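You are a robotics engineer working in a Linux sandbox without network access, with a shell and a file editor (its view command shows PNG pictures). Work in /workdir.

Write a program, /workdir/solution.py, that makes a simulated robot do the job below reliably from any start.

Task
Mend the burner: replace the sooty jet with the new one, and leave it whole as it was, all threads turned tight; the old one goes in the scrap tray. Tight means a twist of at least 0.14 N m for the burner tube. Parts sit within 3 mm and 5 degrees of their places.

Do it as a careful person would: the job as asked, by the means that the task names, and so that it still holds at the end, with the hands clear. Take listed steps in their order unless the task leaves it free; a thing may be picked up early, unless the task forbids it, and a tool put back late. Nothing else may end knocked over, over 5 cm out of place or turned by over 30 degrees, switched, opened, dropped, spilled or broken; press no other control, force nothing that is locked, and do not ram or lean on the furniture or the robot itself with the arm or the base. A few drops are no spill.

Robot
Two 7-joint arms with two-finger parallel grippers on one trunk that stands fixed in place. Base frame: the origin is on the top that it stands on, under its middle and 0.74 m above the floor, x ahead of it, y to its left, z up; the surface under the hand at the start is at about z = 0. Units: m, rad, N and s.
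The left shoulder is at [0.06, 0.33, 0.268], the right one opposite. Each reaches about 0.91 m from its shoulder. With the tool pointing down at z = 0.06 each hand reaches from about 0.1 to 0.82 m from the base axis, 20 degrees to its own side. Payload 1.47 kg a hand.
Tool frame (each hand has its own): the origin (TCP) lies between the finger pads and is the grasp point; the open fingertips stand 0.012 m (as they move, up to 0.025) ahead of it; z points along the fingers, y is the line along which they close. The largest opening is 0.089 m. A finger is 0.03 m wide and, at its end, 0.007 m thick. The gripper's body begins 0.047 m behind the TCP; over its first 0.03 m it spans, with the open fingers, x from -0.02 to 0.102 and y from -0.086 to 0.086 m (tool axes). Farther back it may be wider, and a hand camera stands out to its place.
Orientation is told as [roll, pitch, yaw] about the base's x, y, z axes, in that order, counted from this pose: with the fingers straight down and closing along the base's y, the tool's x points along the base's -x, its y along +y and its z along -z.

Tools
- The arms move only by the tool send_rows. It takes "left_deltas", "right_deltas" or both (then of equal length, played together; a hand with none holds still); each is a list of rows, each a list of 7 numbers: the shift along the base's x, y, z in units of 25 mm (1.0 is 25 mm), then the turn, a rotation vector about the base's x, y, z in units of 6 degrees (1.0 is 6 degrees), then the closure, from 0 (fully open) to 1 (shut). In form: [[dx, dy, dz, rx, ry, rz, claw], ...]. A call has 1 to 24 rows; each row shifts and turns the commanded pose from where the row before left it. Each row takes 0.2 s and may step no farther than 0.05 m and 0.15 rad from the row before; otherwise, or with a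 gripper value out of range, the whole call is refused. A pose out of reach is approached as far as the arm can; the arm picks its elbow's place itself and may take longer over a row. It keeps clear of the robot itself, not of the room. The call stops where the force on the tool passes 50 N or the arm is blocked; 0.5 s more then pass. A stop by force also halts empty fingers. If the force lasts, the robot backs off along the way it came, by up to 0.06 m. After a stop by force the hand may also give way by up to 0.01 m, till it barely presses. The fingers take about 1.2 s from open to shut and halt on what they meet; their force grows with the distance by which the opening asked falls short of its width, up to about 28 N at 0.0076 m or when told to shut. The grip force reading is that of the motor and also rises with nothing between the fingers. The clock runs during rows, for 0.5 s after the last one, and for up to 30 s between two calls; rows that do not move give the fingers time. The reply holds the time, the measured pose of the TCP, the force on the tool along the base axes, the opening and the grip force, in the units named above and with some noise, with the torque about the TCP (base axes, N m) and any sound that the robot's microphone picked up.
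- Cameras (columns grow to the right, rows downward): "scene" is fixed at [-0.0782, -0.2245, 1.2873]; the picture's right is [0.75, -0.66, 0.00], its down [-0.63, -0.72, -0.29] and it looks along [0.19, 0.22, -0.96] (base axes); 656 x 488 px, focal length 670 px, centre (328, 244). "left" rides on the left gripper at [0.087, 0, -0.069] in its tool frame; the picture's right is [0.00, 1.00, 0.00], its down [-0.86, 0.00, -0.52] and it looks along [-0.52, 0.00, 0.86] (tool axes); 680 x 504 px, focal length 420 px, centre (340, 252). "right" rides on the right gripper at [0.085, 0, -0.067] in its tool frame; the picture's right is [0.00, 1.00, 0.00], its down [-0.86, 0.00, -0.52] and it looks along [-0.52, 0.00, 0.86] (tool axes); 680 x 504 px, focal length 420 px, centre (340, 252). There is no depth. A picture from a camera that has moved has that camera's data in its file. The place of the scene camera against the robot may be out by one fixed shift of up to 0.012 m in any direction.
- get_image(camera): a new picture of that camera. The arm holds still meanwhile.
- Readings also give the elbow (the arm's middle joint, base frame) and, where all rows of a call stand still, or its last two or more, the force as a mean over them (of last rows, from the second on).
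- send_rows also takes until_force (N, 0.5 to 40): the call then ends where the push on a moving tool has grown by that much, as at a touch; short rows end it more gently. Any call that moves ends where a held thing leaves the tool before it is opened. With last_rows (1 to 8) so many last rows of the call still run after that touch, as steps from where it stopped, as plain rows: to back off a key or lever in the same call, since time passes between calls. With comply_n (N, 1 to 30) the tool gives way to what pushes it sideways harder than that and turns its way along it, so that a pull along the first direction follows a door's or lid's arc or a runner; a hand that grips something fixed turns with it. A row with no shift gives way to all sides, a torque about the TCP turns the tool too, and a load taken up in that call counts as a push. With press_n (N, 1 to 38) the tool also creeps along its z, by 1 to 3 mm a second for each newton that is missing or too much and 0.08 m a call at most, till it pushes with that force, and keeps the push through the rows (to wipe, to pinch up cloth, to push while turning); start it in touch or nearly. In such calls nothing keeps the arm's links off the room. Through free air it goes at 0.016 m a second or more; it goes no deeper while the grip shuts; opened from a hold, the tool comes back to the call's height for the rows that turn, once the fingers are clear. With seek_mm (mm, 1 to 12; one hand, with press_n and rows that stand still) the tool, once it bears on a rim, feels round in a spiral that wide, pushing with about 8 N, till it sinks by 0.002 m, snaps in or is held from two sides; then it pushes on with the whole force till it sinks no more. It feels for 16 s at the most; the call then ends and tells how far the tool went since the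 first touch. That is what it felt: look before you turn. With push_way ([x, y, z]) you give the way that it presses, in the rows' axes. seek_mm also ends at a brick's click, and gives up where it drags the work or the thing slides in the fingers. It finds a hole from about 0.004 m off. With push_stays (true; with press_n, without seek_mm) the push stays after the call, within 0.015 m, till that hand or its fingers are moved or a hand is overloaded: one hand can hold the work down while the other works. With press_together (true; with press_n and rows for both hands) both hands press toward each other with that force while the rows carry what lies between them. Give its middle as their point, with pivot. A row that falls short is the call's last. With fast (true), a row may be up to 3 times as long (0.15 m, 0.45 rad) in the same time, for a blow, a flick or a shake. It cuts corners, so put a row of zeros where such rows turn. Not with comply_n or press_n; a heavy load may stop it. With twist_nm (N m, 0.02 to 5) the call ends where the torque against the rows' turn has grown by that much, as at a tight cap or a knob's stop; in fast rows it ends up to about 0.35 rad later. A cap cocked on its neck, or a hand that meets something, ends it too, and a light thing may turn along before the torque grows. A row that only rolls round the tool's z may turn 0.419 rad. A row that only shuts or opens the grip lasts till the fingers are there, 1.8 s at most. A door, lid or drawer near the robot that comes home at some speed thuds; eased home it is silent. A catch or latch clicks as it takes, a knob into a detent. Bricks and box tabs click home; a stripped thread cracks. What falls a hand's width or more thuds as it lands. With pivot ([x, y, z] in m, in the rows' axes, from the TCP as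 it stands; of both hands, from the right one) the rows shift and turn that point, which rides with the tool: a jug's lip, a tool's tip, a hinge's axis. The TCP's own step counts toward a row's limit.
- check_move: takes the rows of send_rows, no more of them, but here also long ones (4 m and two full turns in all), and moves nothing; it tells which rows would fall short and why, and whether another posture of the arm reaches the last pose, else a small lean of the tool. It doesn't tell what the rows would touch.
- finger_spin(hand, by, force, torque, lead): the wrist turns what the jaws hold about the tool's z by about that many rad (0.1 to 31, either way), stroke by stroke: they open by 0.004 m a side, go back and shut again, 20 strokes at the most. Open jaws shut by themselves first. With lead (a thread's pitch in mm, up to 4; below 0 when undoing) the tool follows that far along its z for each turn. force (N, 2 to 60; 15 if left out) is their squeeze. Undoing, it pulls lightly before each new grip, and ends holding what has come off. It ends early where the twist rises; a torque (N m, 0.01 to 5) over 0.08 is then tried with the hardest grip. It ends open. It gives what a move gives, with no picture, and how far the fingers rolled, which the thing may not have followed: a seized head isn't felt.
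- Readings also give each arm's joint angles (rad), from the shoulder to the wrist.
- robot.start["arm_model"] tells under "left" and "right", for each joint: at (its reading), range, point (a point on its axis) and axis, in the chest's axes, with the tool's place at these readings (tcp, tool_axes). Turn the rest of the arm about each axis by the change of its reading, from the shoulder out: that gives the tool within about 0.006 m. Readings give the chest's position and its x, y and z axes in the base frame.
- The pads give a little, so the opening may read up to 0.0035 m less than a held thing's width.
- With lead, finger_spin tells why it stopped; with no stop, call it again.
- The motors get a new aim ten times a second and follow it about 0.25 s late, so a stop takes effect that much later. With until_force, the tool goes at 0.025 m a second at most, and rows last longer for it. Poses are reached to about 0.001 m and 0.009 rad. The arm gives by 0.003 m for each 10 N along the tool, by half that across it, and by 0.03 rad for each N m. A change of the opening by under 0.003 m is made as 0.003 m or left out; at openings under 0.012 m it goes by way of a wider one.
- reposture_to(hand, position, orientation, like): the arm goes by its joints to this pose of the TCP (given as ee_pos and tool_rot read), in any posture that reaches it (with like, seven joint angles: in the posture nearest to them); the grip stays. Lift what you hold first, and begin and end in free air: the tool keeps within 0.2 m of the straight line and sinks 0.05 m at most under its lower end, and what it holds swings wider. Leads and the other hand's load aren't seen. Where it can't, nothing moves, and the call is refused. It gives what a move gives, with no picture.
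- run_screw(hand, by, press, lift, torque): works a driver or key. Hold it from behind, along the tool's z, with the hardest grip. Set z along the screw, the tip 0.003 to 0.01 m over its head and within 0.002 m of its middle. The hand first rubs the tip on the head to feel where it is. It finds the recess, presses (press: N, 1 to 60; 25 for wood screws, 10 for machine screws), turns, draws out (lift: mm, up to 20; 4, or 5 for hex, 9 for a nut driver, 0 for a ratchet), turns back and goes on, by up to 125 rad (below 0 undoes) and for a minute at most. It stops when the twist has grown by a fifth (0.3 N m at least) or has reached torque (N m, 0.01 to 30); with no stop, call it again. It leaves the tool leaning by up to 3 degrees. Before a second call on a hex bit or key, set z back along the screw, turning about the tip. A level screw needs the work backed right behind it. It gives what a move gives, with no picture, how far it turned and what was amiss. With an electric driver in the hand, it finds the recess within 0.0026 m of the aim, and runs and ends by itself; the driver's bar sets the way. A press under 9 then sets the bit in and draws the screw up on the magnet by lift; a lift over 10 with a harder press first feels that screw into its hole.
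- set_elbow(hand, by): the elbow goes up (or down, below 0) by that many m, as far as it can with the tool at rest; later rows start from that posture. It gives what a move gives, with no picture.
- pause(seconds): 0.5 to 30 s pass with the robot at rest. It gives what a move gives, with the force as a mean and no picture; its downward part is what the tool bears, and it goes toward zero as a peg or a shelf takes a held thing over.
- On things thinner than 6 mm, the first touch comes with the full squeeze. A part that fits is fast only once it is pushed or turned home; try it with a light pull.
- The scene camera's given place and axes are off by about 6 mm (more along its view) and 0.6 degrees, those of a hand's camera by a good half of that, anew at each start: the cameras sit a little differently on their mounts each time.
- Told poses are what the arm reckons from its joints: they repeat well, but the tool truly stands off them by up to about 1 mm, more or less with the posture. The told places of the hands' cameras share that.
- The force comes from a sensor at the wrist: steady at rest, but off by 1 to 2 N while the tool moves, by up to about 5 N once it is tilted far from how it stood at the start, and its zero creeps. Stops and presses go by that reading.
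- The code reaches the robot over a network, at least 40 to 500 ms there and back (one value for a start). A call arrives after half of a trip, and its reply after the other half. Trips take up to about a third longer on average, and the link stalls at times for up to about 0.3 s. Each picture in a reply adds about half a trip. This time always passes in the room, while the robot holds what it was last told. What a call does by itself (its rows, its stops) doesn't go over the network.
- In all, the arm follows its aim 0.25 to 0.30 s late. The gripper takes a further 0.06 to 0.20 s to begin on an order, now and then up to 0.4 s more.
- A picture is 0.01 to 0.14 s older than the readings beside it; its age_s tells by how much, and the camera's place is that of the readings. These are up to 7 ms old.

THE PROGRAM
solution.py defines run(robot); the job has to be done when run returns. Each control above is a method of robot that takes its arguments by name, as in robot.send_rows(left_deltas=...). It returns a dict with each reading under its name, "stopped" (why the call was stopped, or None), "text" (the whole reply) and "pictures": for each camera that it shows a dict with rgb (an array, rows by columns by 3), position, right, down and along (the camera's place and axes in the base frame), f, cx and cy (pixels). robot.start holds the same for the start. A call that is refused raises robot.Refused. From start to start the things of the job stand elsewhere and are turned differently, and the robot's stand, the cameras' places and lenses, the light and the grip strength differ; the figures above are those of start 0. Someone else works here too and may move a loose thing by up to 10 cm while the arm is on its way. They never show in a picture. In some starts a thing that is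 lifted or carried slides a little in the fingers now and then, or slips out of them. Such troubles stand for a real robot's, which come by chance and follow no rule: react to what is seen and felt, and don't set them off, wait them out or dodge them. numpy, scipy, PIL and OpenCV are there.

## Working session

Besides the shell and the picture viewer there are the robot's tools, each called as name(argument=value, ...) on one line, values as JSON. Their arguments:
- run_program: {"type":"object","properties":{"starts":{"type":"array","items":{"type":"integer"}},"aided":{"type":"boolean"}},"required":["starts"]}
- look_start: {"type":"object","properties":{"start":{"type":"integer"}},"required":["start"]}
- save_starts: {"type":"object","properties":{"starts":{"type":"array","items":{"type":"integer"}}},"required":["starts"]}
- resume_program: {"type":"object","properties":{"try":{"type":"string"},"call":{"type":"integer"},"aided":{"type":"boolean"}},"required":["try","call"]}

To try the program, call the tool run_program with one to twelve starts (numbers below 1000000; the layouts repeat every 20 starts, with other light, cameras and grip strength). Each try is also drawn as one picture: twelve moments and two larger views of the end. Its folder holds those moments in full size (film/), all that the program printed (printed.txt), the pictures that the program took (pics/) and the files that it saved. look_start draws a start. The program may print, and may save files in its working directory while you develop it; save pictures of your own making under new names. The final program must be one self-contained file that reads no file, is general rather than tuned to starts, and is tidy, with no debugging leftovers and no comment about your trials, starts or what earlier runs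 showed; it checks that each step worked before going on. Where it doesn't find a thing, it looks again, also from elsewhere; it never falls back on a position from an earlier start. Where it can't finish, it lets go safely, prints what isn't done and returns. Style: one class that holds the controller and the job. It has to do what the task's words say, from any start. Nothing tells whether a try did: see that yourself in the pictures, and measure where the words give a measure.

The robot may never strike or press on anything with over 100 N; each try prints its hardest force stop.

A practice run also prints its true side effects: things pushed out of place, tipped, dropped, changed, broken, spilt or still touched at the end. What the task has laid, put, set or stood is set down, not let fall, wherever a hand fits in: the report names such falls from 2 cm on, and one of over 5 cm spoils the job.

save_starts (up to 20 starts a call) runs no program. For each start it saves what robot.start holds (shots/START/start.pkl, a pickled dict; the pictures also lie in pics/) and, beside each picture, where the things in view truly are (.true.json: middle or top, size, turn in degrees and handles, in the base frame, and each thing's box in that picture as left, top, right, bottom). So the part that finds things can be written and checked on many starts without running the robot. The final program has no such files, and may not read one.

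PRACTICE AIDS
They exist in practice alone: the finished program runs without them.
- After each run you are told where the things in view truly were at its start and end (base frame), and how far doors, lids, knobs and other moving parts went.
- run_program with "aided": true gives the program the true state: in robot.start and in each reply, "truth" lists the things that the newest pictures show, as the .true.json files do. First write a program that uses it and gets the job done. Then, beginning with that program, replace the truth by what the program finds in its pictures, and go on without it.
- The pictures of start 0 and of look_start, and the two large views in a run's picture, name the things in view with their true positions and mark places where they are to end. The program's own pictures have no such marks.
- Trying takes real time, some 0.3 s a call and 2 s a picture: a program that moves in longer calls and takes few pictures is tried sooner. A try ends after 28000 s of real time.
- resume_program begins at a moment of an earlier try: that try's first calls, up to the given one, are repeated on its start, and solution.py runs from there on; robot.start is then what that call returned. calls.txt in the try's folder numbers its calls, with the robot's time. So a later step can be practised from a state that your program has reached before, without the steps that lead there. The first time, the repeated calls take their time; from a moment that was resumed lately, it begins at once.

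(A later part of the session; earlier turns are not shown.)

View /workdir/runs/084_start293/film.png

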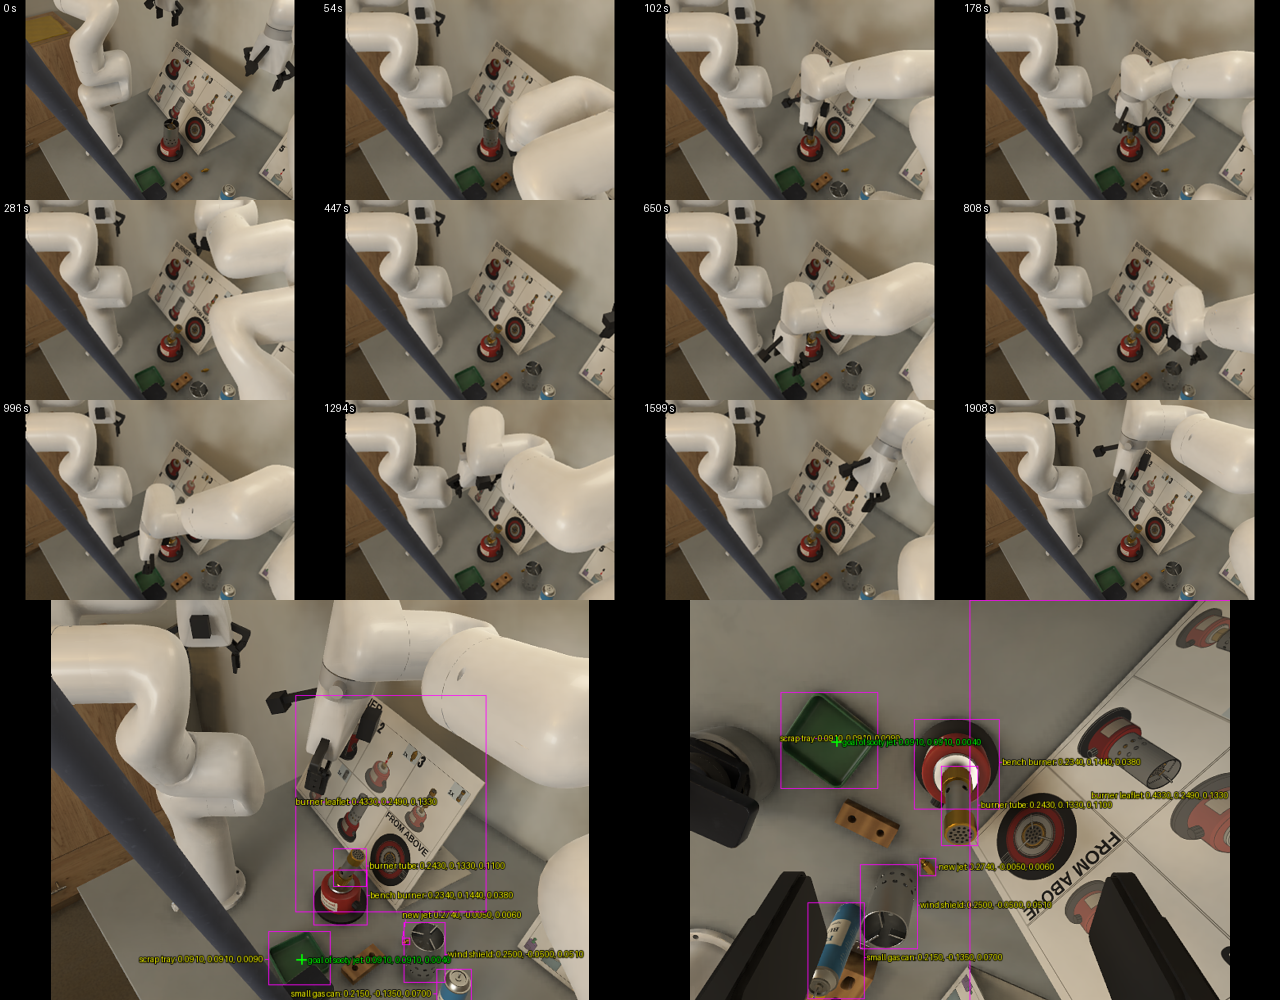

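```bash
cd /workdir && sed -n 1,140p runs/084_start293/calls.txt | cut -c1-200; ls runs/084_start293/pics | head -60
```

```text
1 0.8 s send_rows
2 1.6 s send_rows
3 3.9 s send_rows
4 6.7 s send_rows
5 6.7 s get_image
6 9.5 s send_rows
7 9.5 s get_image
8 12.1 s send_rows
9 12.2 s get_image
10 15.0 s send_rows
11 15.0 s get_image
12 16.8 s send_rows
13 16.9 s get_image
14 19.9 s send_rows
15 19.9 s get_image
16 22.3 s send_rows
17 22.4 s get_image
18 24.1 s send_rows
19 24.2 s get_image
20 27.7 s check_move
21 27.9 s check_move
22 33.4 s send_rows
23 34.4 s send_rows
24 35.1 s send_rows
25 35.2 s get_image
26 35.5 s check_move
27 40.4 s send_rows
28 41.5 s set_elbow
29 41.6 s get_image
30 48.4 s check_move
31 52.6 s send_rows
32 53.8 s set_elbow
33 53.9 s get_image
34 54.2 s check_move
35 59.7 s send_rows
36 61.8 s send_rows
37 62.6 s send_rows
38 62.6 s get_image
39 63.1 s check_move
40 63.4 s check_move
41 66.3 s send_rows
42 66.3 s get_image
43 67.1 s send_rows
44 67.9 s send_rows
45 70.7 s send_rows
46 72.9 s send_rows
47 73.7 s check_move
48 77.2 s send_rows
49 79.6 s send_rows
50 80.7 s send_rows
51 81.7 s send_rows
52 81.7 s get_image
53 82.1 s check_move
54 85.0 s send_rows
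55 85.8 s send_rows
56 85.9 s get_image
57 86.7 s send_rows
58 87.5 s send_rows
59 89.4 s send_rows
60 90.8 s send_rows
61 92.3 s send_rows
62 94.2 s send_rows
63 95.7 s send_rows
64 96.9 s send_rows
65 98.2 s send_rows
66 98.3 s get_image
67 99.1 s send_rows
68 100.5 s send_rows
69 102.0 s send_rows
70 103.5 s send_rows
71 105.0 s send_rows
72 106.2 s send_rows
73 107.5 s send_rows
74 107.6 s get_image
75 108.4 s send_rows
76 109.8 s send_rows
77 111.4 s send_rows
78 112.8 s send_rows
79 114.3 s send_rows
80 115.9 s send_rows
81 117.3 s send_rows
82 117.3 s get_image
83 118.2 s send_rows
84 119.5 s send_rows
85 121.1 s send_rows
86 122.5 s send_rows
87 124.0 s send_rows
88 125.2 s send_rows
89 126.6 s send_rows
90 126.6 s get_image
91 127.5 s send_rows
92 128.8 s send_rows
93 130.4 s send_rows
94 131.8 s send_rows
95 133.3 s send_rows
96 134.5 s send_rows
97 135.9 s send_rows
98 135.9 s get_image
99 136.8 s send_rows
100 138.1 s send_rows
101 139.7 s send_rows
102 141.1 s send_rows
103 142.6 s send_rows
104 143.8 s send_rows
105 145.3 s send_rows
106 145.3 s get_image
107 146.2 s send_rows
108 147.5 s send_rows
109 149.1 s send_rows
110 150.5 s send_rows
111 152.0 s send_rows
112 153.2 s send_rows
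113 154.6 s send_rows
114 154.6 s get_image
115 155.4 s send_rows
116 156.8 s send_rows
117 158.4 s send_rows
118 159.8 s send_rows
119 161.3 s send_rows
120 162.5 s send_rows
121 163.8 s send_rows
122 163.9 s get_image
123 164.7 s send_rows
124 166.1 s send_rows
125 167.7 s send_rows
126 169.1 s send_rows
127 170.6 s send_rows
128 171.8 s send_rows
129 173.2 s send_rows
130 173.2 s get_image
131 174.0 s send_rows
132 175.4 s send_rows
133 177.0 s send_rows
134 178.4 s send_rows
135 179.9 s send_rows
136 181.1 s send_rows
137 182.6 s send_rows
138 182.7 s get_image
139 183.5 s send_rows
140 184.9 s send_rows
000_left.json
000_left.png
000_right.json
000_right.png
000_scene.json
000_scene.png
006_right.json
006_right.png
008_right.json
008_right.png
011_right.json
011_right.png
013_right.json
013_right.png
015_right.json
015_right.png
018_right.json
018_right.png
020_right.json
020_right.png
022_right.json
022_right.png
030_right.json
030_right.png
035_right.json
035_right.png
041_right.json
041_right.png
047_right.json
047_right.png
052_right.json
052_right.png
064_right.json
064_right.png
069_right.json
069_right.png
081_right.json
081_right.png
091_right.json
091_right.png
1001_right.json
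1001_right.png
1003_right.json
1003_right.png
1007_right.json
1007_right.png
100_right.json
100_right.png
1011_right.json
1011_right.png
1015_right.json
1015_right.png
1018_right.json
1018_right.png
1023_right.json
1023_right.png
1027_right.json
1027_right.png
1031_right.json
1031_right.png
```

```bash
cd /workdir && sed -n 270,560p src/e_job.py
```

```text
    def look(self):
        """A picture from the right hand, its fingers masked."""
        pose, axes = self.measured("right")
        view = make_view(self.robot.get_image(camera="right")["pictures"]["right"], self.mount, (pose[:3], axes))
        view["load"] = placed(self.held, carried(pose, self.grip)) if self.held and self.holder == "right" else []
        fingers = finger_pieces(self.state["right_opening"], margin=0.0005 if self.held else 0.002)
        return blocked(view, [piece @ axes.T + pose[:3] for piece in fingers])

    def look_from(self, pose):
        """A picture from this pose, with the fingers out of the way if they are empty."""
        self.travel("right", pose)
        if not self.held and self.opening["right"] < FULL_OPENING:
            self.set_opening("right", FULL_OPENING)
        return self.look()

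    def unhidden(self, views, name, place):
        """The views without what hides the named part: the held one and those nearer the camera."""
        others = [(other, pose) for other, pose in self.everything().items()
                  if other not in (*self.own(name), self.held, "tray") and apart(pose, place) > RADIUS[other]]
        return [blocked(view, view["load"] + [
            piece for other, pose in others for piece in placed(other, pose)
            if np.linalg.norm(pose[:3] - view["place"]) < np.linalg.norm(place[:3] - view["place"])]) for view in views]

    def look_over_table(self):
        poses = [unwound("right", pose) for pose in SURVEY]
        if abs(poses[-1][3] - self.aim["right"][3]) < abs(poses[0][3] - self.aim["right"][3]):
            poses.reverse()
        return [self.look_from(pose) for pose in poses
                if not self.held or self.clearance([pose], FULL_OPENING, loaded=True) > 0.01]

    def look_at(self, name, place, count=2):
        """Close pictures of a place, from different sides."""
        views, yaws = [], []
        near = 0.15 if "jet" in name else 0.22
        for _ in range(count):
            poses, costs = [], []
            for yaw, tilt, distance in itertools.product(YAWS, (10, 30), (near, near + 0.07, near + 0.15)):
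                pose = aiming(place, distance, yaw, tilt)
                camera = pose[:3] + hand_axes(pose) @ CAMERA
                sight = place[:3] + np.linspace(0.25, 1, 20)[:, None] * (camera - place[:3])
                if (all(abs(wrap(yaw - other)) > 80 for other in yaws) and self.gap(sight, self.own(name)) > 0.004
                        and self.clearance([pose], 0.028, loaded=bool(self.held)) > 0.015):
                    poses.append(pose)
                    costs.append(1500 * distance + 3 * tilt)
            pose = self.choose("right", poses, FULL_OPENING, costs=costs, least=0.012)
            if pose is not None:
                views.append(self.look_from(pose))
                yaws.append(pose[3])
        return views

    def own(self, name):
        return ("burner", *self.fitted) if name == "burner" or name in self.fitted else (name,)

    def confirm(self, name, views, span=0.008):
        """Check that a part still is about where it was, and note its exact pose."""
        name = self.own(name)[0]
        pose = self.parts[name]
        views = self.unhidden(views, name, pose)
        if name == "burner":
            pose, quality = match_burner(views, pose, self.fitted[-1] if self.fitted else None, span)
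        else:
            turns = (-10, 0, 10) if name == "tray" or lies(pose) else (0,)
            pose, quality = match(views, name, [pose + [0, 0, 0, turn, 0] for turn in turns], span)
        self.note("confirm", name, pose, quality, views)
        if quality < LEAST_QUALITY[name] * (0.6 if self.aim["right"][4] < -30 else 1):
            raise Setback(f"the {name} is not where it was", name)
        if name == "shield" and pose[4] == 90:
            pose[3] = vane_bearing(views, pose)
        self.parts[name] = pose

    def check_grip(self, view):
        """See how the held part sits in the fingers now."""
        pose = self.measured("right")[0]
        axes = hand_axes(pose)
        slides = np.array([[x, 0, z] for x in range(-10, 11) for z in range(-3, 17)]) / 1000
        pieces = placed(self.held, carried(pose, self.grip))
        _, unmoved = best_shift([view], pieces, slides[np.linalg.norm(slides, axis=1) < 0.0015] @ axes.T)
        shift, share = best_shift([view], pieces, slides @ axes.T)
        start = self.grip + ([shift @ axes[:, 0], shift @ axes[:, 2], 0, 0] if share > 1.15 * unmoved else 0)
        grip, quality = fit([view], lambda values: placed(self.held, carried(pose, values)), start, [5e-4, 5e-4, 1, 0])
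        self.note("grip", self.held, carried(pose, grip), quality, [view], before=carried(pose, self.grip))
        if quality > 0.25:
            self.grip = grip

    def height_in_seat(self, name, views):
        """How far above its seat in the burner the pictures show a part; infinite if it is not there."""
        pose = seated(name, self.parts["burner"])
        views = self.unhidden(views, "burner", pose)
        shift, _ = best_shift(views, placed(name, pose), np.arange(-0.003, 0.012, 0.0005)[:, None] * UP)
        found, quality = fit(views, lambda values: placed(name, values), pose + [*shift, 0, 0],
                             [0.0005, 0.0005, 0.002, 0, 0], (3, 2))
        self.note("seat", name, found, quality, views)
        return found[2] - pose[2] if quality > LEAST_QUALITY[name] else np.inf

    def find(self, name):
        """Search for a part that is not where it was thought to be."""
        if name in self.fitted:
            self.fitted.remove(name)
            self.parts[name] = seated(name, self.parts["burner"])
        last = self.parts.pop(name, None) if name in SEAT else self.parts[name]
        on_top = len(self.fitted) == PARTS_BENEATH.get(name)
        if on_top and last is not None and apart(last, self.parts["burner"]) < 0.06 and self.find_on_burner(name):
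            return
        for strictness in (1.35, 1.15, 1.0):
            views = self.look_over_table()
            self.review(views)
            if any(self.recognise(name, rough, strictness) for rough in self.likely_poses(name, views)):
                return
        if on_top and self.find_on_burner(name):
            return
        if name not in SEAT:
            self.parts[name] = last
        raise Setback(f"the {name} was not found", name)

    def review(self, views):
        """Note where shield and tube stand now, if they are set aside: a falling part may have pushed them."""
        for name in ("shield", "tube"):
            if name in self.parts and name != self.held:
                with contextlib.suppress(Setback):
                    self.confirm(name, views, span=0.025)

    def find_on_burner(self, name):
        """Whether a part has fallen into its seat, or has come to rest on the burner."""
        self.parts[name] = raised(seated(name, self.parts["burner"]), 0.01)
        views = self.look_at(name, self.parts[name])
        del self.parts[name]
        burner, quality = match_burner(views, self.parts["burner"], name, 0.01)
        if quality > LEAST_QUALITY["burner"]:
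            self.parts["burner"] = burner
        if self.height_in_seat(name, views) < (0.0025 if name == "shield" else 0.009):
            self.fitted.append(name)
            return True
        pose, quality = match_on_burner(views, self.grey, name, self.parts["burner"])
        self.note("askew", name, pose, quality, views)
        if quality > LEAST_QUALITY[name] + 0.1:
            self.parts[name] = foot_down(views, name, pose) if lies(pose) else pose
        return name in self.parts

    def recognise(self, name, rough, strictness=1.0):
        """Whether a close look shows the part near the rough pose; if so, its pose is noted."""
        self.parts[name] = rough
        views = self.unhidden(self.look_at(name, rough), name, rough)
        if name == "burner":
            pose, quality = match_burner(views, rough, self.fitted[-1] if self.fitted else None, 0.01)
        else:
            floor = TRAY_FLOOR if name != "tray" and self.in_tray(rough) else 0.0
            pose, quality = match_at_rest(views, self.grey, name, rough, floor, 0.008)
        self.note("find", name, pose, quality, views)
        found = quality > strictness * LEAST_QUALITY[name]
        if found:
            self.parts[name] = foot_down(views, name, pose) if name in SEAT else pose
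        elif name in SEAT:
            del self.parts[name]
        return found

    def in_tray(self, pose):
        tray = self.parts.get("tray")
        return tray is not None and np.abs((pose - tray)[:3] @ part_axes(tray)).max() < 0.038

    def coloured_places(self, name, views, height):
        radius = min(1.5 * RADIUS[name], 0.042)
        if name == "new jet":
            brass = [1.2 * (piece - pose[:3]) + pose[:3] for other, pose in self.everything().items()
                     if other in ("burner", "tube") for piece in placed(other, pose)]
            views = [blocked(view, brass) for view in views]
        score = blob_map(views, [colour_mask(view, self.grey, name) for view in views], height, radius)
        if self.heights is not None:
            score *= self.heights < 0.06
        self.note("peaks", name, [(p, score[tuple(np.round((p - ROOM_CORNER)[:2] / CELL).astype(int))]) for p in peaks(score, 4, 0.1)])
        return peaks(score, 3, max(0.15, 0.7 * score.max()))

    def likely_poses(self, name, views):
        """Rough poses at which the part may be, the best first."""
        if name == "new jet":
            return [rest_poses(name, place)[0] for place in self.coloured_places(name, views, 0.006)]
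        if name == "burner":
            found = [match_burner(views, standing(name, place), self.fitted[-1] if self.fitted else None, 0.03)
                     for place in self.coloured_places(name, views, 0.04)]
        else:
            if name == "tray":
                starts = [(place, 0.0, 0.012) for place in self.coloured_places(name, views, 0.01)]
            else:
                starts = [(place, 0.0, HALF_LENGTH[name]) for place in self.new_things(views, RADIUS[name])]
                starts.append((self.parts["tray"], TRAY_FLOOR, 0.032))
            found = [match(self.unhidden(views, name, place), name, rest_poses(name, place, floor), span)
                     for place, floor, span in starts]
        self.note("likely", name, found)
        return [pose for pose, _ in sorted(found, key=lambda entry: -entry[1])[:3]]

    def new_things(self, views, radius):
        """Places where something unknown, of about this radius or more, stands on what was bare table."""
        new = (carve_heights(views, self.grey) > 0) & ~ndimage.binary_dilation(self.heights > 0)
        new &= ~footprints(self.everything()) & ~BY_THE_TRUNK & ~BY_THE_RIGHT_ARM
        labels, count = ndimage.label(ndimage.binary_dilation(new, iterations=2))
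        islands = sorted((GROUND[new & (labels == label)] for label in range(1, count + 1)), key=len, reverse=True)
        return [island.mean(0) for island in islands[:6] if len(island) > (radius / CELL) ** 2]

    # -- Handling -------------------------------------------------------------------------------

    def choose_grasp(self, name, ways, hand, least, ignore=()):
        """The hand's pose in the best of the ways to grip a part (see grasp_pose), if any is possible."""
        part = self.everything()[name]
        costs = [0.7 * index * lies(part) + 3 * abs(way[1]) + 40 * any(way[3:]) for index, way in enumerate(ways)]
        return self.choose(hand, [grasp_pose(name, part, *way) for way in ways],
                           [opening_for(name, part, way[0]) for way in ways], HANDLING[name]["depth"] + 0.022,
                           self.own(name) + ignore, costs, least)

    def pick(self, name, ways, hand="right", least=0.002):
        """Grip a part in the best of the ways; False if none of them is possible."""
        part, hover = self.everything()[name], HANDLING[name]["depth"] + 0.022
        grasp = self.choose_grasp(name, ways, hand, least)
        if grasp is None:
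            return False
        self.opening[hand] = opening_for(name, part, grasp[3])
        self.travel(hand, raised(grasp, hover))
        if hand == "right":
            self.confirm(name, [self.look()])
            now = self.everything()[name]
            turn = wrap(now[3] - part[3]) if lies(part) else 0.0
            offset = Rotation.from_euler("z", turn, degrees=True).apply(grasp[:3] - part[:3])
            grasp = np.array([*(now[:3] + offset), grasp[3] + turn, grasp[4]])
            part = now
        self.close_on(name, part, grasp, hand)
        return True

    def close_on(self, name, part, grasp, hand="right"):
        """Go down round a part and shut the fingers on it."""
        self.move(hand, raised(grasp, HANDLING[name]["depth"] + 0.008))
        left = self.feel(hand, grasp, step=0.005)
        if left > 0.003:
            raise Setback(f"the fingers met something on the way down to the {name}", self.own(name)[0])
        if left > 0:
            self.move(hand, raised(self.aim[hand], 0.001))
        self.unloaded = self.state[f"{hand}_wrist_force"][2]
        self.set_opening(hand, 0.0)
        self.grip = grip_of(name, self.measured(hand)[0], part)
        if not self.grips(hand, name):
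            self.release(hand, name)
            raise Setback(f"the fingers missed the {name}", self.own(name)[0])
        self.held, self.holder = name, hand

    def set_down(self, placements):
        """Set the held part down in the best of the (spot, yaw, tilt) ways, and let go of it."""
        name, hand = self.held, self.holder
        poses = [self.resting(*placement) for placement in placements]
        lift = HANDLING[name]["depth"] + 0.022
        goal = self.choose(hand, poses, self.open_for(name), lift, costs=8.0 * np.arange(len(poses)))
        if goal is None:
            raise Setback(f"there is no room to set the {name} down")
        self.travel(hand, raised(goal, 0.025))
        if self.feel(hand, raised(goal, -0.02), force=2.5, step=0.003) == 0:
            raise Setback(f"the {name} did not meet the table")
        self.parts[name] = settled(name, carried(self.aim[hand], self.grip))
        self.release(hand, name)
        self.move(hand, raised(self.aim[hand], lift))
        if hand == "right":
            self.confirm(name, [self.look()], span=0.014)

    def resting(self, spot, yaw, tilt):
        """The hand's pose in which the held part, or else a fingertip, just touches the table at the spot."""
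        pose = holding(self.grip, spot, yaw, tilt)
        tips = np.vstack(finger_pieces(2 * RADIUS[self.held])) @ hand_axes(pose).T + pose[:3]
        return raised(pose, -np.vstack([*placed(self.held, carried(pose, self.grip)), tips])[:, 2].min())

    def take_to_stand(self, name):
        """Grip a part such that the right hand can hold it upright, first laying it anew if need be."""
        for _ in range(4):
            if not self.held:
                self.pick(name, self.ways_to_stand(name))
            if self.held and self.holder == "right" and 38 < self.grip[2] < 110:
                return
            self.lay_anew(name)
        raise Setback(f"the {name} cannot be taken", name)

    def ways_to_stand(self, name):
        """The ways to grip a loose part such that it can be held upright."""
        heading, pitch = self.parts[name][3:]
        if pitch > 45:
            return [(yaw, 0) for yaw in YAWS]
        return [(heading, tilt, HANDLING[name]["toward top"]) for tilt in (45, 55) if pitch > -45]

    def ways_to_lift(self, name):
        """The ways to grip a loose part if it need not be stood up, the best first."""
        part = self.parts[name]
        if not lies(part):
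            return [(yaw, tilt) for tilt in (0, 15, -15) for yaw in YAWS]
        tilts, shifts = (0, -15, 15, 30, 45, -30), (0, 0.008, -0.008, 0.024, -0.024, 0.036, -0.036)
        along = [(part[3] + turn, tilt, shift) for shift in shifts for tilt in tilts for turn in (0, 180)
                 if abs(shift) < HALF_LENGTH[name]]
        across = [(part[3] + turn, tilt, 0) for tilt in tilts for turn in (90, -90) if "jet" in name]
```

```bash
cd /workdir && sed -n 560,830p src/e_job.py
```

```text
        across = [(part[3] + turn, tilt, 0) for tilt in tilts for turn in (90, -90) if "jet" in name]
        return [(*way, aside) for way in along + across for aside in (0, 1, -1)]

    def lay_anew(self, name):
        """Lay a part where, and pointing as, the slanted right hand can take it."""
        pitch = self.parts[name][4]
        ways = self.ways_to_lift(name) if pitch > -45 else [(yaw, -30) for yaw in YAWS]
        least = -0.004 - 0.002 * self.setbacks  # the map errs on the safe side, and the hand feels its way down
        if not self.held and not self.pick(name, ways, least=least):
            self.park("right")
            if not self.pick(name, ways, "left", least=least):
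                self.keep_way_free(name)
                for other in ("shield", "tube")[:2 - PARTS_BENEATH[name]]:
                    self.clear_away(other)
                raise Setback(f"neither hand gets at the {name}", name)
        hand = self.holder
        if hand == "left":
            self.park("left")
        self.set_down([self.place_to_lay(min(wrap(self.grip[2] - 90 * (pitch > 45), 180), 55))])
        if hand == "left":
            self.park("left")
            self.confirm(name, self.look_at(name, self.parts[name], 1), span=0.014)

    def place_to_lay(self, tilt):
        """A (spot, yaw, tilt) at which to lay the held part for the slanted right hand, or else for the upright one."""
        name, hand = self.held, self.holder
        placements = [(spot, yaw, tilt) for spot in self.free_spots(HALF_LENGTH[name] + 0.008, 90) for yaw in YAWS]
        poses = [unwound(hand, self.resting(*placement)) for placement in placements]
        parts = [settled(name, carried(pose, self.grip)) for pose in poses]
        for slant, shift, least in ((45, HANDLING[name]["toward top"], 0.005), (0, 0.0, 0.014)):
            grasps = [unwound("right", grasp_pose(name, part, part[3], slant * lies(part), shift)) for part in parts]
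            costs = [0.3 * index + 3 * max(abs(grasp[3] - neutral_yaw("right", grasp)) - 80, 0)
                     for index, grasp in enumerate(grasps)]
            for index in self.rank("right", grasps, HANDLING[name]["opening"], costs=costs, least=least)[:120]:
                if (self.choose(hand, [poses[index]], self.open_for(name), 0.08, least=0.007) is not None
                        and self.reaches("right", HANDLING[name]["opening"], grasps[index])):
                    return placements[index]
        raise Setback(f"there is no room to lay the {name} anew")

    def stand_aside(self):
        """Stand the held part on a free spot near the burner, turning it as little as may be."""
        yaws = self.aim["right"][3] + np.array([0, 25, -25, 50, -50, 90, -90, 135, -135, 180])
        spots = self.free_spots(RADIUS[self.held], 16, [self.kept_free])
        self.set_down([(spot, yaw, self.grip[2] - 90) for spot in spots for yaw in yaws])

    def clear_away(self, name):
        """See to it that a part that has come off the burner is out of the way."""
        if not self.held and distance_to_part(self.kept_free, name, self.parts[name]) < 0.003:
            self.take_to_stand(name)
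        if self.held:
            self.stand_aside()

    def let_go(self):
        """Lower the held part until it rests on something, and open the hand."""
        hand, name = self.holder, self.held
        lowest = np.vstack(placed(name, carried(self.aim[hand], self.grip)))[:, 2].min()
        self.feel(hand, raised(self.aim[hand], -lowest - 0.002))
        if name not in self.fitted:
            self.parts[name] = carried(self.aim[hand], self.grip)
        self.release(hand, name)
        self.move(hand, raised(self.aim[hand], HANDLING[name]["depth"] + 0.022))

    def withdraw_left(self):
        """Open the left hand, back it off along its fingers and park it."""
        if self.held and self.holder == "left":
            self.let_go()
        if self.aim["left"][4] < -35:
            self.set_opening("left", FULL_OPENING)
            self.sync("left")
            back = max(0.15 - self.aim["left"][2], 0) / -self.aim_axes["left"][2, 2]
            self.move("left", self.aim["left"] - [*(back * self.aim_axes["left"][:, 2]), 0, 0])
        if apart(self.aim["left"], PARKED["left"]) > 0.02:
            self.back_out("left")
            self.park("left")

    def take_from_above(self, name):
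        """Grip a standing shield or tube with an upright hand, standing it up first if it has fallen."""
        while not self.held or abs(self.grip[2] - 90) > 15:
            if self.held:
                self.stand_aside()
            self.take_to_stand(name)

    def line_up(self, yaws, hover):
        """Hold the part upright over its seat in the burner; returns the hand's pose at the seat."""
        name = self.held

        def seat(yaw):
            return holding(self.grip, seated(name, self.parts["burner"]), yaw, self.grip[2] - 90)

        goal = self.choose("right", [seat(yaw) for yaw in yaws], HANDLING[name]["opening"], hover,
                           self.own("burner"), least=-0.005)
        if goal is None:
            raise Setback(f"the {name} cannot be brought over the burner")
        self.travel("right", raised(goal, hover))
        view, before = self.look(), self.parts["burner"]
        self.check_grip(view)
        view["load"] = placed(name, carried(self.aim["right"], self.grip))
        self.confirm("burner", [view])
        if abs(goal[4]) > 20:  # a camera that looks nearly level tells distance poorly
            self.parts["burner"][:3] -= (self.parts["burner"] - before)[:3] @ toward(goal[3]) * toward(goal[3])
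        self.move("right", raised(seat(goal[3]), hover))
        return seat(goal[3])

    def regroup(self):
        """Bring the right hand to an easy pose beside the burner, from which other ways are open."""
        place = self.parts["burner"][:3] + [-0.03, -0.1, 0.24]
        self.travel("right", np.array([*place, neutral_yaw("right", place), 0]))

    def park(self, hand):
        self.travel(hand, np.array(PARKED[hand], float))

    def straighten(self, hand):
        """Bring an arm whose wrist has turned over back to its usual posture, high above the table."""
        joints, start = np.degrees(self.state[f"{hand}_joint angles"]), self.aim[hand]
        if joints[5] > 0 and abs(joints[4]) < 50:
            return
        place = (in_the_open(start)[:2] + PARKED[hand][:2]) / 2
        yaw = start[3] + neutral_yaw(hand, place) - neutral_yaw(hand, start)
        self.follow(hand, self.route(hand, np.array([*place, 0.35, yaw, start[4]]), self.opening[hand]))
        parked = PARKED[hand][:3], [0, 0, np.radians(wrap(PARKED[hand][3]))], np.array(PARKED_JOINTS[hand])
        if self.aim[hand][2] > 0.27 and not self.reposture(hand, *parked):
            model = self.robot.start["arm_model"][hand]
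            for joints in swing(model, np.array(self.state[f"{hand}_joint angles"]), parked[2]):
                self.reposture(hand, *tool_pose(model, joints), joints)
            self.reposture(hand, *parked)

    def reposture(self, hand, position, orientation, joints):
        """Go by the joints to a pose, in the posture nearest to these angles; False if the arm finds no way."""
        try:
            self.state = self.robot.reposture_to(hand=hand, position=[*map(float, position)],
                                                 orientation=[*map(float, orientation)], like=[*map(float, joints)])
        except self.robot.Refused:
            return False
        self.sync(hand)
        return True

    # -- The steps of the job -------------------------------------------------------------------

    def survey(self):
        """Find the burner, true up the camera, map the table, and find the tray and the new jet."""
        self.room = self.heights = None
        self.opening["right"] = FULL_OPENING
        for hand in SHOULDERS:
            self.move(hand, raised(self.aim[hand], max(0.34 - self.aim[hand][2], 0)))
        self.park("left")
        views = self.look_over_table()
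        self.grey, mount = table_colour(views), mount_from_fingertips(views)
        for view in views:
            correct_view(view, mount)
        found = [calibrate(views, place, mount) for place in self.coloured_places("burner", views, 0.04)]
        burner, mount, quality = max(found, key=lambda entry: entry[2], default=(None, None, 0))
        self.note("survey", "burner", burner, quality, views)
        if quality < LEAST_QUALITY["burner"]:
            raise Setback("the burner was not found")
        self.parts = {"burner": burner}
        self.map_table(views, mount)
        close = self.look_at("burner", raised(burner, 0.05))
        views += close
        self.parts["burner"], mount, quality = calibrate(views, burner, mount)
        self.note("calibrated", "burner", self.parts["burner"], quality, views)
        if quality < LEAST_QUALITY["burner"]:
            raise Setback("the burner has moved")
        self.map_table(views, mount)
        self.vanes = vane_bearing(close, seated("shield", self.parts["burner"]))
        for name in ("tray", "new jet"):
            poses = self.likely_poses(name, views)
            if not poses:
                raise Setback(f"the {name} was not found")
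            self.parts[name] = poses[0]
        self.map_table(views, mount)

    def map_table(self, views, mount):
        """Work out how far each point over the table is from anything but the parts of the job."""
        self.mount = mount
        for view in views:
            correct_view(view, mount)
        self.heights = carve_heights(views, self.grey)
        erase_parts(self.heights, self.parts)
        add_robot_stand(self.heights)
        solid = self.heights[..., None] > CELL * np.arange(LEVELS + 12)
        solid[:, np.flatnonzero((self.heights == 0).any(0))[-1]:] = False
        self.room = np.where(solid, CELL / 2 - ndimage.distance_transform_edt(solid, CELL),
                             ndimage.distance_transform_edt(~solid, CELL) - CELL / 2)

    def keep_free(self, pose, opening):
        """Note that a hand will have to be low at this pose later on, so that nothing is left there."""
        points = hand_points(opening) @ hand_axes(pose).T + pose[:3]
        self.kept_free = np.vstack([self.kept_free, points[points[:, 2] < 0.115]])

    def keep_way_free(self, name):
        """Keep room for the best way to take a loose part."""
        for hand, ways, least in (("right", self.ways_to_stand(name), 0.002),
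                                  ("right", self.ways_to_lift(name), -0.006),
                                  ("left", self.ways_to_lift(name), -0.006)):
            grasp = self.choose_grasp(name, ways, hand, least, ("shield", "tube"))
            if grasp is not None:
                self.keep_free(grasp, opening_for(name, self.parts[name], grasp[3]))
                return

    def look_at_new_jet(self):
        """See how the new jet lies, and keep room for all that the hands will have to do low over the table."""
        if not self.recognise("new jet", self.parts["new jet"]):
            self.find("new jet")
        burner = self.parts["burner"]
        self.kept_free = np.vstack(placed("burner", burner))
        self.keep_way_free("new jet")
        inserting = [holding([-0.008, 0.024], seated("new jet", burner), yaw, -45) for yaw in (95, 115, 135)]
        self.keep_free(max(inserting, key=lambda pose: self.clearance([pose], 0.028, self.own("burner"))), 0.028)
        self.keep_free(np.array([*self.parts["tray"][:2], 0.04, 90, 0]), 0.028)
        self.keep_free(self.holding_down(self.holding_sides()[0]), FULL_OPENING)

    def holding_down(self, side, short=0.0):
        """The left hand's pose round the burner's body, coming from that side, or this far short of it."""
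        middle = self.parts["burner"][:3] + 0.008 * toward(side) + 0.002 * UP
        return unwound("left", holding([0.015, 0.017 + short], middle, side + 180, -42))

    def holding_sides(self):
        """The sides from which the left hand may come, the best first: clear, and with its arm not folded up."""
        def cost(side):
            pose = self.holding_down(side)
            room = self.clearance([pose], FULL_OPENING, self.own("burner"), hand="left")
            folded = max(0.21 - apart(pose[:3] - 0.247 * hand_axes(pose)[:, 2], SHOULDERS["left"]), 0)
            return abs(side - 85) + 5000 * (max(0.012 - room, 0) + folded) + 20 * self.setbacks * self.chance.random()

        return sorted(range(55, 126, 10), key=cost)

    def take_off_shield(self):
        if "shield" in self.fitted:
            if not self.pick("shield", [(yaw, 0) for yaw in YAWS]):
                raise Setback("the hand does not get at the shield")
            self.fitted.remove("shield")
        self.clear_away("shield")

    def roll_range(self):
        """The least and greatest yaw between which the hand can turn over the tube."""
        grasp = grasp_pose("tube", seated("tube", self.parts["burner"]), 0, 0)
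        yaws = neutral_yaw("right", grasp) + np.arange(-132, 133, 12)
        clear = [self.clearance([grasp + [0, 0, 0, yaw, 0]], HANDLING["tube"]["opening"], self.own("burner")) > 0.004
                 for yaw in yaws]
        labels, count = ndimage.label(clear)
        if not count:
            raise Setback("the hand does not get at the tube")
        return yaws[labels == np.bincount(labels)[1:].argmax() + 1][[0, -1]]

    def regrip_tube(self, yaw):
        """Take a new grip on the tube in the burner, at the start of a stroke."""
        self.release("right", "tube")
        self.roll(yaw - self.aim["right"][3])
        self.confirm("burner", [self.look()], span=0.004)
        self.move("right", grasp_pose("tube", seated("tube", self.parts["burner"]), yaw, 0))
        self.unloaded = self.state["right_wrist_force"][2]
        self.set_opening("right", 0.0)
        self.held = "tube"

    def loosen(self, yaw):
        """Turn the tube anticlockwise to this yaw; where it is stiff, press hard enough to keep the burner still."""
        for _ in range(12):
            rest = yaw - self.aim["right"][3]
            if rest < 3 or self.roll(rest, press_n=10, comply_n=2, twist_nm=0.3):
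                return
            self.roll(min(yaw + 5 - self.aim["right"][3], 25), rate=5, press_n=20, comply_n=2)

    def lifts_free(self):
        """Whether the tube comes up alone, by what the wrist bears more than with an empty hand."""
        start = self.aim["right"]
        for height in (0.006, 0.016):
            self.follow("right", [raised(start, height)], step=0.003)
            self.state = self.robot.pause(seconds=0.5)
            self.note("weight", None, None, self.unloaded - self.state["right_wrist_force"][2])
            if self.unloaded - self.state["right_wrist_force"][2] > 5.5:
                self.follow("right", [start], step=0.002)
```

```bash
cd /workdir && cat src/d_find.py
```

```text
# ---------------------------------------------------------------------------------------------
# Recognising the parts

# Shield and tube have air holes near the foot: the radius of that band and where it begins and ends (mm).
AIR_HOLES = {"shield": (27.4, -42, -16), "tube": (12.2, -19, -5)}
FINGERTIPS_IN_CAMERA = np.array([0.0, 0.02, 0.107])


def burner_pieces(place, top):
    """The pieces of the burner that the outermost part on it leaves to be seen."""
    return placed("burner", standing("burner", place))[:{"shield": 2, "tube": 3}.get(top, 4)]


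def whole_burner(place):
    return burner_pieces(place, "shield") + placed("shield", seated("shield", place))


def match_burner(views, guess, top, span):
    """The burner's pose within the span round the guess, and how well it fits."""
    if top:
        cover = [np.vstack([piece, piece + 0.006 * UP]) for piece in placed(top, seated(top, guess))]
        views = [blocked(view, cover) for view in views]
    shift, _ = best_shift(views, burner_pieces(guess, top), level_shifts(span, max(0.001, span / 16)))
    return fit(views, lambda values: burner_pieces(values, top), guess + [*shift, 0, 0], [0.003, 0.003, 0, 0, 0])


def mount_from_fingertips(views):
    """The camera's mounting error as far as the wide open fingertips tell it."""
    median = np.median([view["rgb"] for view in views], axis=0).mean(2, keepdims=True).repeat(3, 2)
    view = with_edges(views[0], np.clip(median, 0.4 * np.median(median), 0.8 * np.median(median)))
    place, axes = view["tool"]
    tips = [box(-0.0147, 0.0147, side * 0.0446, side * 0.0523, -0.0046, 0.0104) @ axes.T + place for side in (1, -1)]
    correct_view(view, np.zeros(6))
    shifts = box(-0.012, 0.012, -0.012, 0.012, -0.018, 0.018, spacing=0.0012) @ view["axes"]
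    shift = -1000 * view["axes"] @ best_shift([view], tips, shifts)[0]

    def model(mount):
        correct_view(view, mount)
        return tips

    return fit([view], model, [*shift, 0, 0, 0], [2, 2, 2, 0, 0, 6], (8, 6, 4, 3, 2))[0]


def calibrate(views, place, mount):
    """Fit the whole burner's place, and the camera's turn about the fingertips, to views from all round."""
    views = [dict(view) for view in views if len(outline(view, whole_burner(place))[0]) > 60]

    def turned_mount(values):
        turn = np.array([*values[2:], 0])
        return mount + [*np.cross(FINGERTIPS_IN_CAMERA, turn), *turn]

    def model(values):
        for view in views:
            correct_view(view, turned_mount(values))
        return whole_burner(values)

    shift, _ = best_shift(views, model([*place[:2], 0, 0]), level_shifts(0.024, 0.0015))
    values, quality = fit(views, model, [*(place[:2] + shift[:2]), 0, 0], [0.003, 0.003, 5, 5], (8, 6, 4, 3, 2, 2))
    return standing("burner", values), turned_mount(values), quality


def rest_poses(name, place, floor=0.0):
    """The ways in which a part may have come to rest at a place."""
    if name == "burner":
        return [standing(name, place)]
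    if name == "tray":
        return [standing(name, place, heading) for heading in range(0, 90, 10)]
    height = floor + (0.006 if "jet" in name else RADIUS[name])
    return [np.array([place[0], place[1], height, heading, 0.0]) for heading in range(0, 360, 15)] + [
        raised(standing(name, place), floor)]


def perched_poses(name, pose):
    """The ways in which a lying part may rest on something low: a jet wholly, a longer part with one end."""
    if "jet" in name:
        return [perch for floor in (0.006, 0.012, 0.018, 0.024) for perch in rest_poses(name, pose, floor)]
    return [pose + [0, 0, HALF_LENGTH[name] * np.sin(np.radians(abs(pitch))), turn, pitch]
            for turn in (0, 180) for pitch in (-24, -18, -12, -6, 6, 12, 18, 24)]


def settled(name, pose):
    """The pose that a part takes when it is let go of on the table."""
    if lies(pose):
        return rest_poses(name, pose)[0] + [0, 0, 0, bearing(part_axes(pose)[:, 2]), 0]
    return standing(name, pose, pose[3])


def askew_poses(name, burner):
    """The ways in which a part may have come to rest on the burner without being in its seat."""
    seat = seated(name, burner)
    if name == "shield":
        return [raised(seat, 0.005)] + [seat + [*(0.00045 * lean * toward(side) + 0.004 * UP), side, -lean]
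                                        for side in range(0, 360, 30) for lean in (6, 12)]
    if name == "tube":
        return []
    # Distance from the axis, height, turn and pitch: by the boss, on the top, over its edge, and on the foot.
    ledges = [(0.018, 0.069, turn, 0) for turn in (60, 90, 120, -60, -90, -120)]
    ledges += [(0.027, 0.068, turn, 0) for turn in range(0, 360, 30)]
    ledges += [(0.028, 0.067, turn, -slope * np.cos(np.radians(turn)))
               for turn in (-30, 0, 30, 150, 180, 210) for slope in (20, 40)]
    ledges += [(0.045, 0.018, turn, 0) for turn in (90, -90)]
    return [np.array([*(seat[:2] + far * toward(side)[:2]), height, side + turn, pitch])
            for far, height, turn, pitch in ledges for side in range(0, 360, round(0.5 / far))]


def match(views, name, guesses, span):
    """The best fitting pose within the span round the guesses, and how well it fits."""
    shifts, rough = level_shifts(span, max(0.001, span / 16)), []
    for guess in guesses:
        shift, share = best_shift(views, placed(name, guess), shifts)
        rough.append((share, guess + [*shift, 0, 0]))
    fits = []
    for _, pose in sorted(rough, key=lambda entry: -entry[0])[:4]:
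        scales = [0.003, 0.003, 0, 8 * (name == "tray" or lies(pose)), 0]
        fits.append(fit(views, lambda values: placed(name, values), pose, scales, (4, 3, 2, 2)))
    return max(fits, key=lambda entry: entry[1], default=(None, 0.0))


def brightness(view, points):
    """Relative brightness of the picture at a 2-d array of points, and where they are in view."""
    pixels = project(view, points)
    return np.log(lookup(view["rgb"], pixels).mean(2) + 10), lookup(view["open"], pixels) > 0


def vane_bearing(views, shield):
    """The direction of one of the three vanes in the top of a standing shield."""
    angles = np.arange(0, 360, 1.5)
    top = shield[:3] + UP * HALF_LENGTH["shield"]
    spokes = np.array([[top + radius * toward(angle) for radius in np.linspace(0.012, 0.024, 7)] for angle in angles])
    across = np.array([0.0022 * toward(angle + 90) for angle in angles])[:, None]
    ridge = np.zeros(len(angles))
    for view in views:
        (left, _), (middle, seen), (right, _) = (brightness(view, spokes + side * across) for side in (-1, 0, 1))
        ridge += (np.clip(middle - np.maximum(left, right), -0.1, 0.4) * seen).mean(1)
    return angles[ndimage.gaussian_filter1d(ridge.reshape(3, -1).sum(0), 1, mode="wrap").argmax()]


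def flipped(pose):
    return pose * [1, 1, 1, 1, -1] + [0, 0, 0, 180, 0]


def colour_contrast(views, grey, name, pose):
    """How much more of a part's colour the pictures show inside its outline than close round it."""
    coloured, area = np.zeros(2), np.ones(2)
    for view in views:
        shape, mask = np.zeros_like(view["open"]), colour_mask(view, grey, name)
        for piece in placed(name, pose):
            cv2.fillConvexPoly(shape, cv2.convexHull(np.round(project(view, piece) * 16).astype(np.int32)), 1, shift=4)
        ring = cv2.dilate(shape, np.ones((21, 21))) - cv2.dilate(shape, np.ones((7, 7)))
        zones = np.array([shape, ring]) * view["open"]
        coloured, area = coloured + (zones * mask).sum((1, 2)), area + zones.sum((1, 2))
    inside, around = coloured / area
    return inside - around


def match_at_rest(views, grey, name, place, floor, span):
    """The pose in which a part rests near a place, and how well it fits; a jet must have its colour, too."""
    def best(guesses):
        pose, quality = match(views, name, guesses, span)
        return pose, quality * (colour_contrast(views, grey, name, pose) / 0.6 if "jet" in name else 1)

    flat = best(rest_poses(name, place, floor))
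    if name == "tray" or len(views) < 2 or flat[1] > 0.6 or not lies(flat[0]):
        return flat
    perched = best(perched_poses(name, flat[0]))
    return perched if perched[1] > 1.25 * flat[1] else flat


def match_on_burner(views, grey, name, burner):
    """The pose in which a part rests askew on the burner, and how well it fits."""
    pose, quality = match(views, name, askew_poses(name, burner), 0.005)
    if "jet" not in name:
        return pose, quality
    pose, quality = fit(views, lambda values: placed(name, values), pose, [0.002, 0.002, 0.002, 6, 8], (3, 2, 2))
    pose[4] = np.clip(pose[4], -44, 44)
    return pose, quality * min(colour_contrast(views, grey, name, pose) / 0.4, 1.2)


def hole_evidence(views, name, pose):
    """How much the pictures show of air holes where a shield or tube in this pose has them."""
    radius, low, high = AIR_HOLES[name]
    axes = part_axes(pose)
    band = turned(*[(radius, z) for z in np.linspace(low, high, 12)], sides=90).reshape(12, 90, 3)
    points, outward = band @ axes.T + pose[:3], band * [1, 1, 0] @ axes.T * 1000 / radius
    total = 0.0
    for view in views:
        sight = view["place"] - points
        facing = (sight * outward).sum(2) > 0.3 * np.linalg.norm(sight, axis=2)
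        light, seen = brightness(view, points)
        total += (np.abs(light - np.median(light, axis=0)) * facing * seen.all(0)).sum()
    return total


def foot_down(views, name, pose):
    """The pose, turned end for end if the pictures show the foot of the part at its other end."""
    ends, evidence = zip(*(match(views, name, [end], 0.003) for end in (pose, flipped(pose))))
    if name in AIR_HOLES:
        evidence = [hole_evidence(views, name, end) for end in ends]
    return ends[int(evidence[1] > (evidence[0] if lies(pose) else 2 * evidence[0] + 1))]
```

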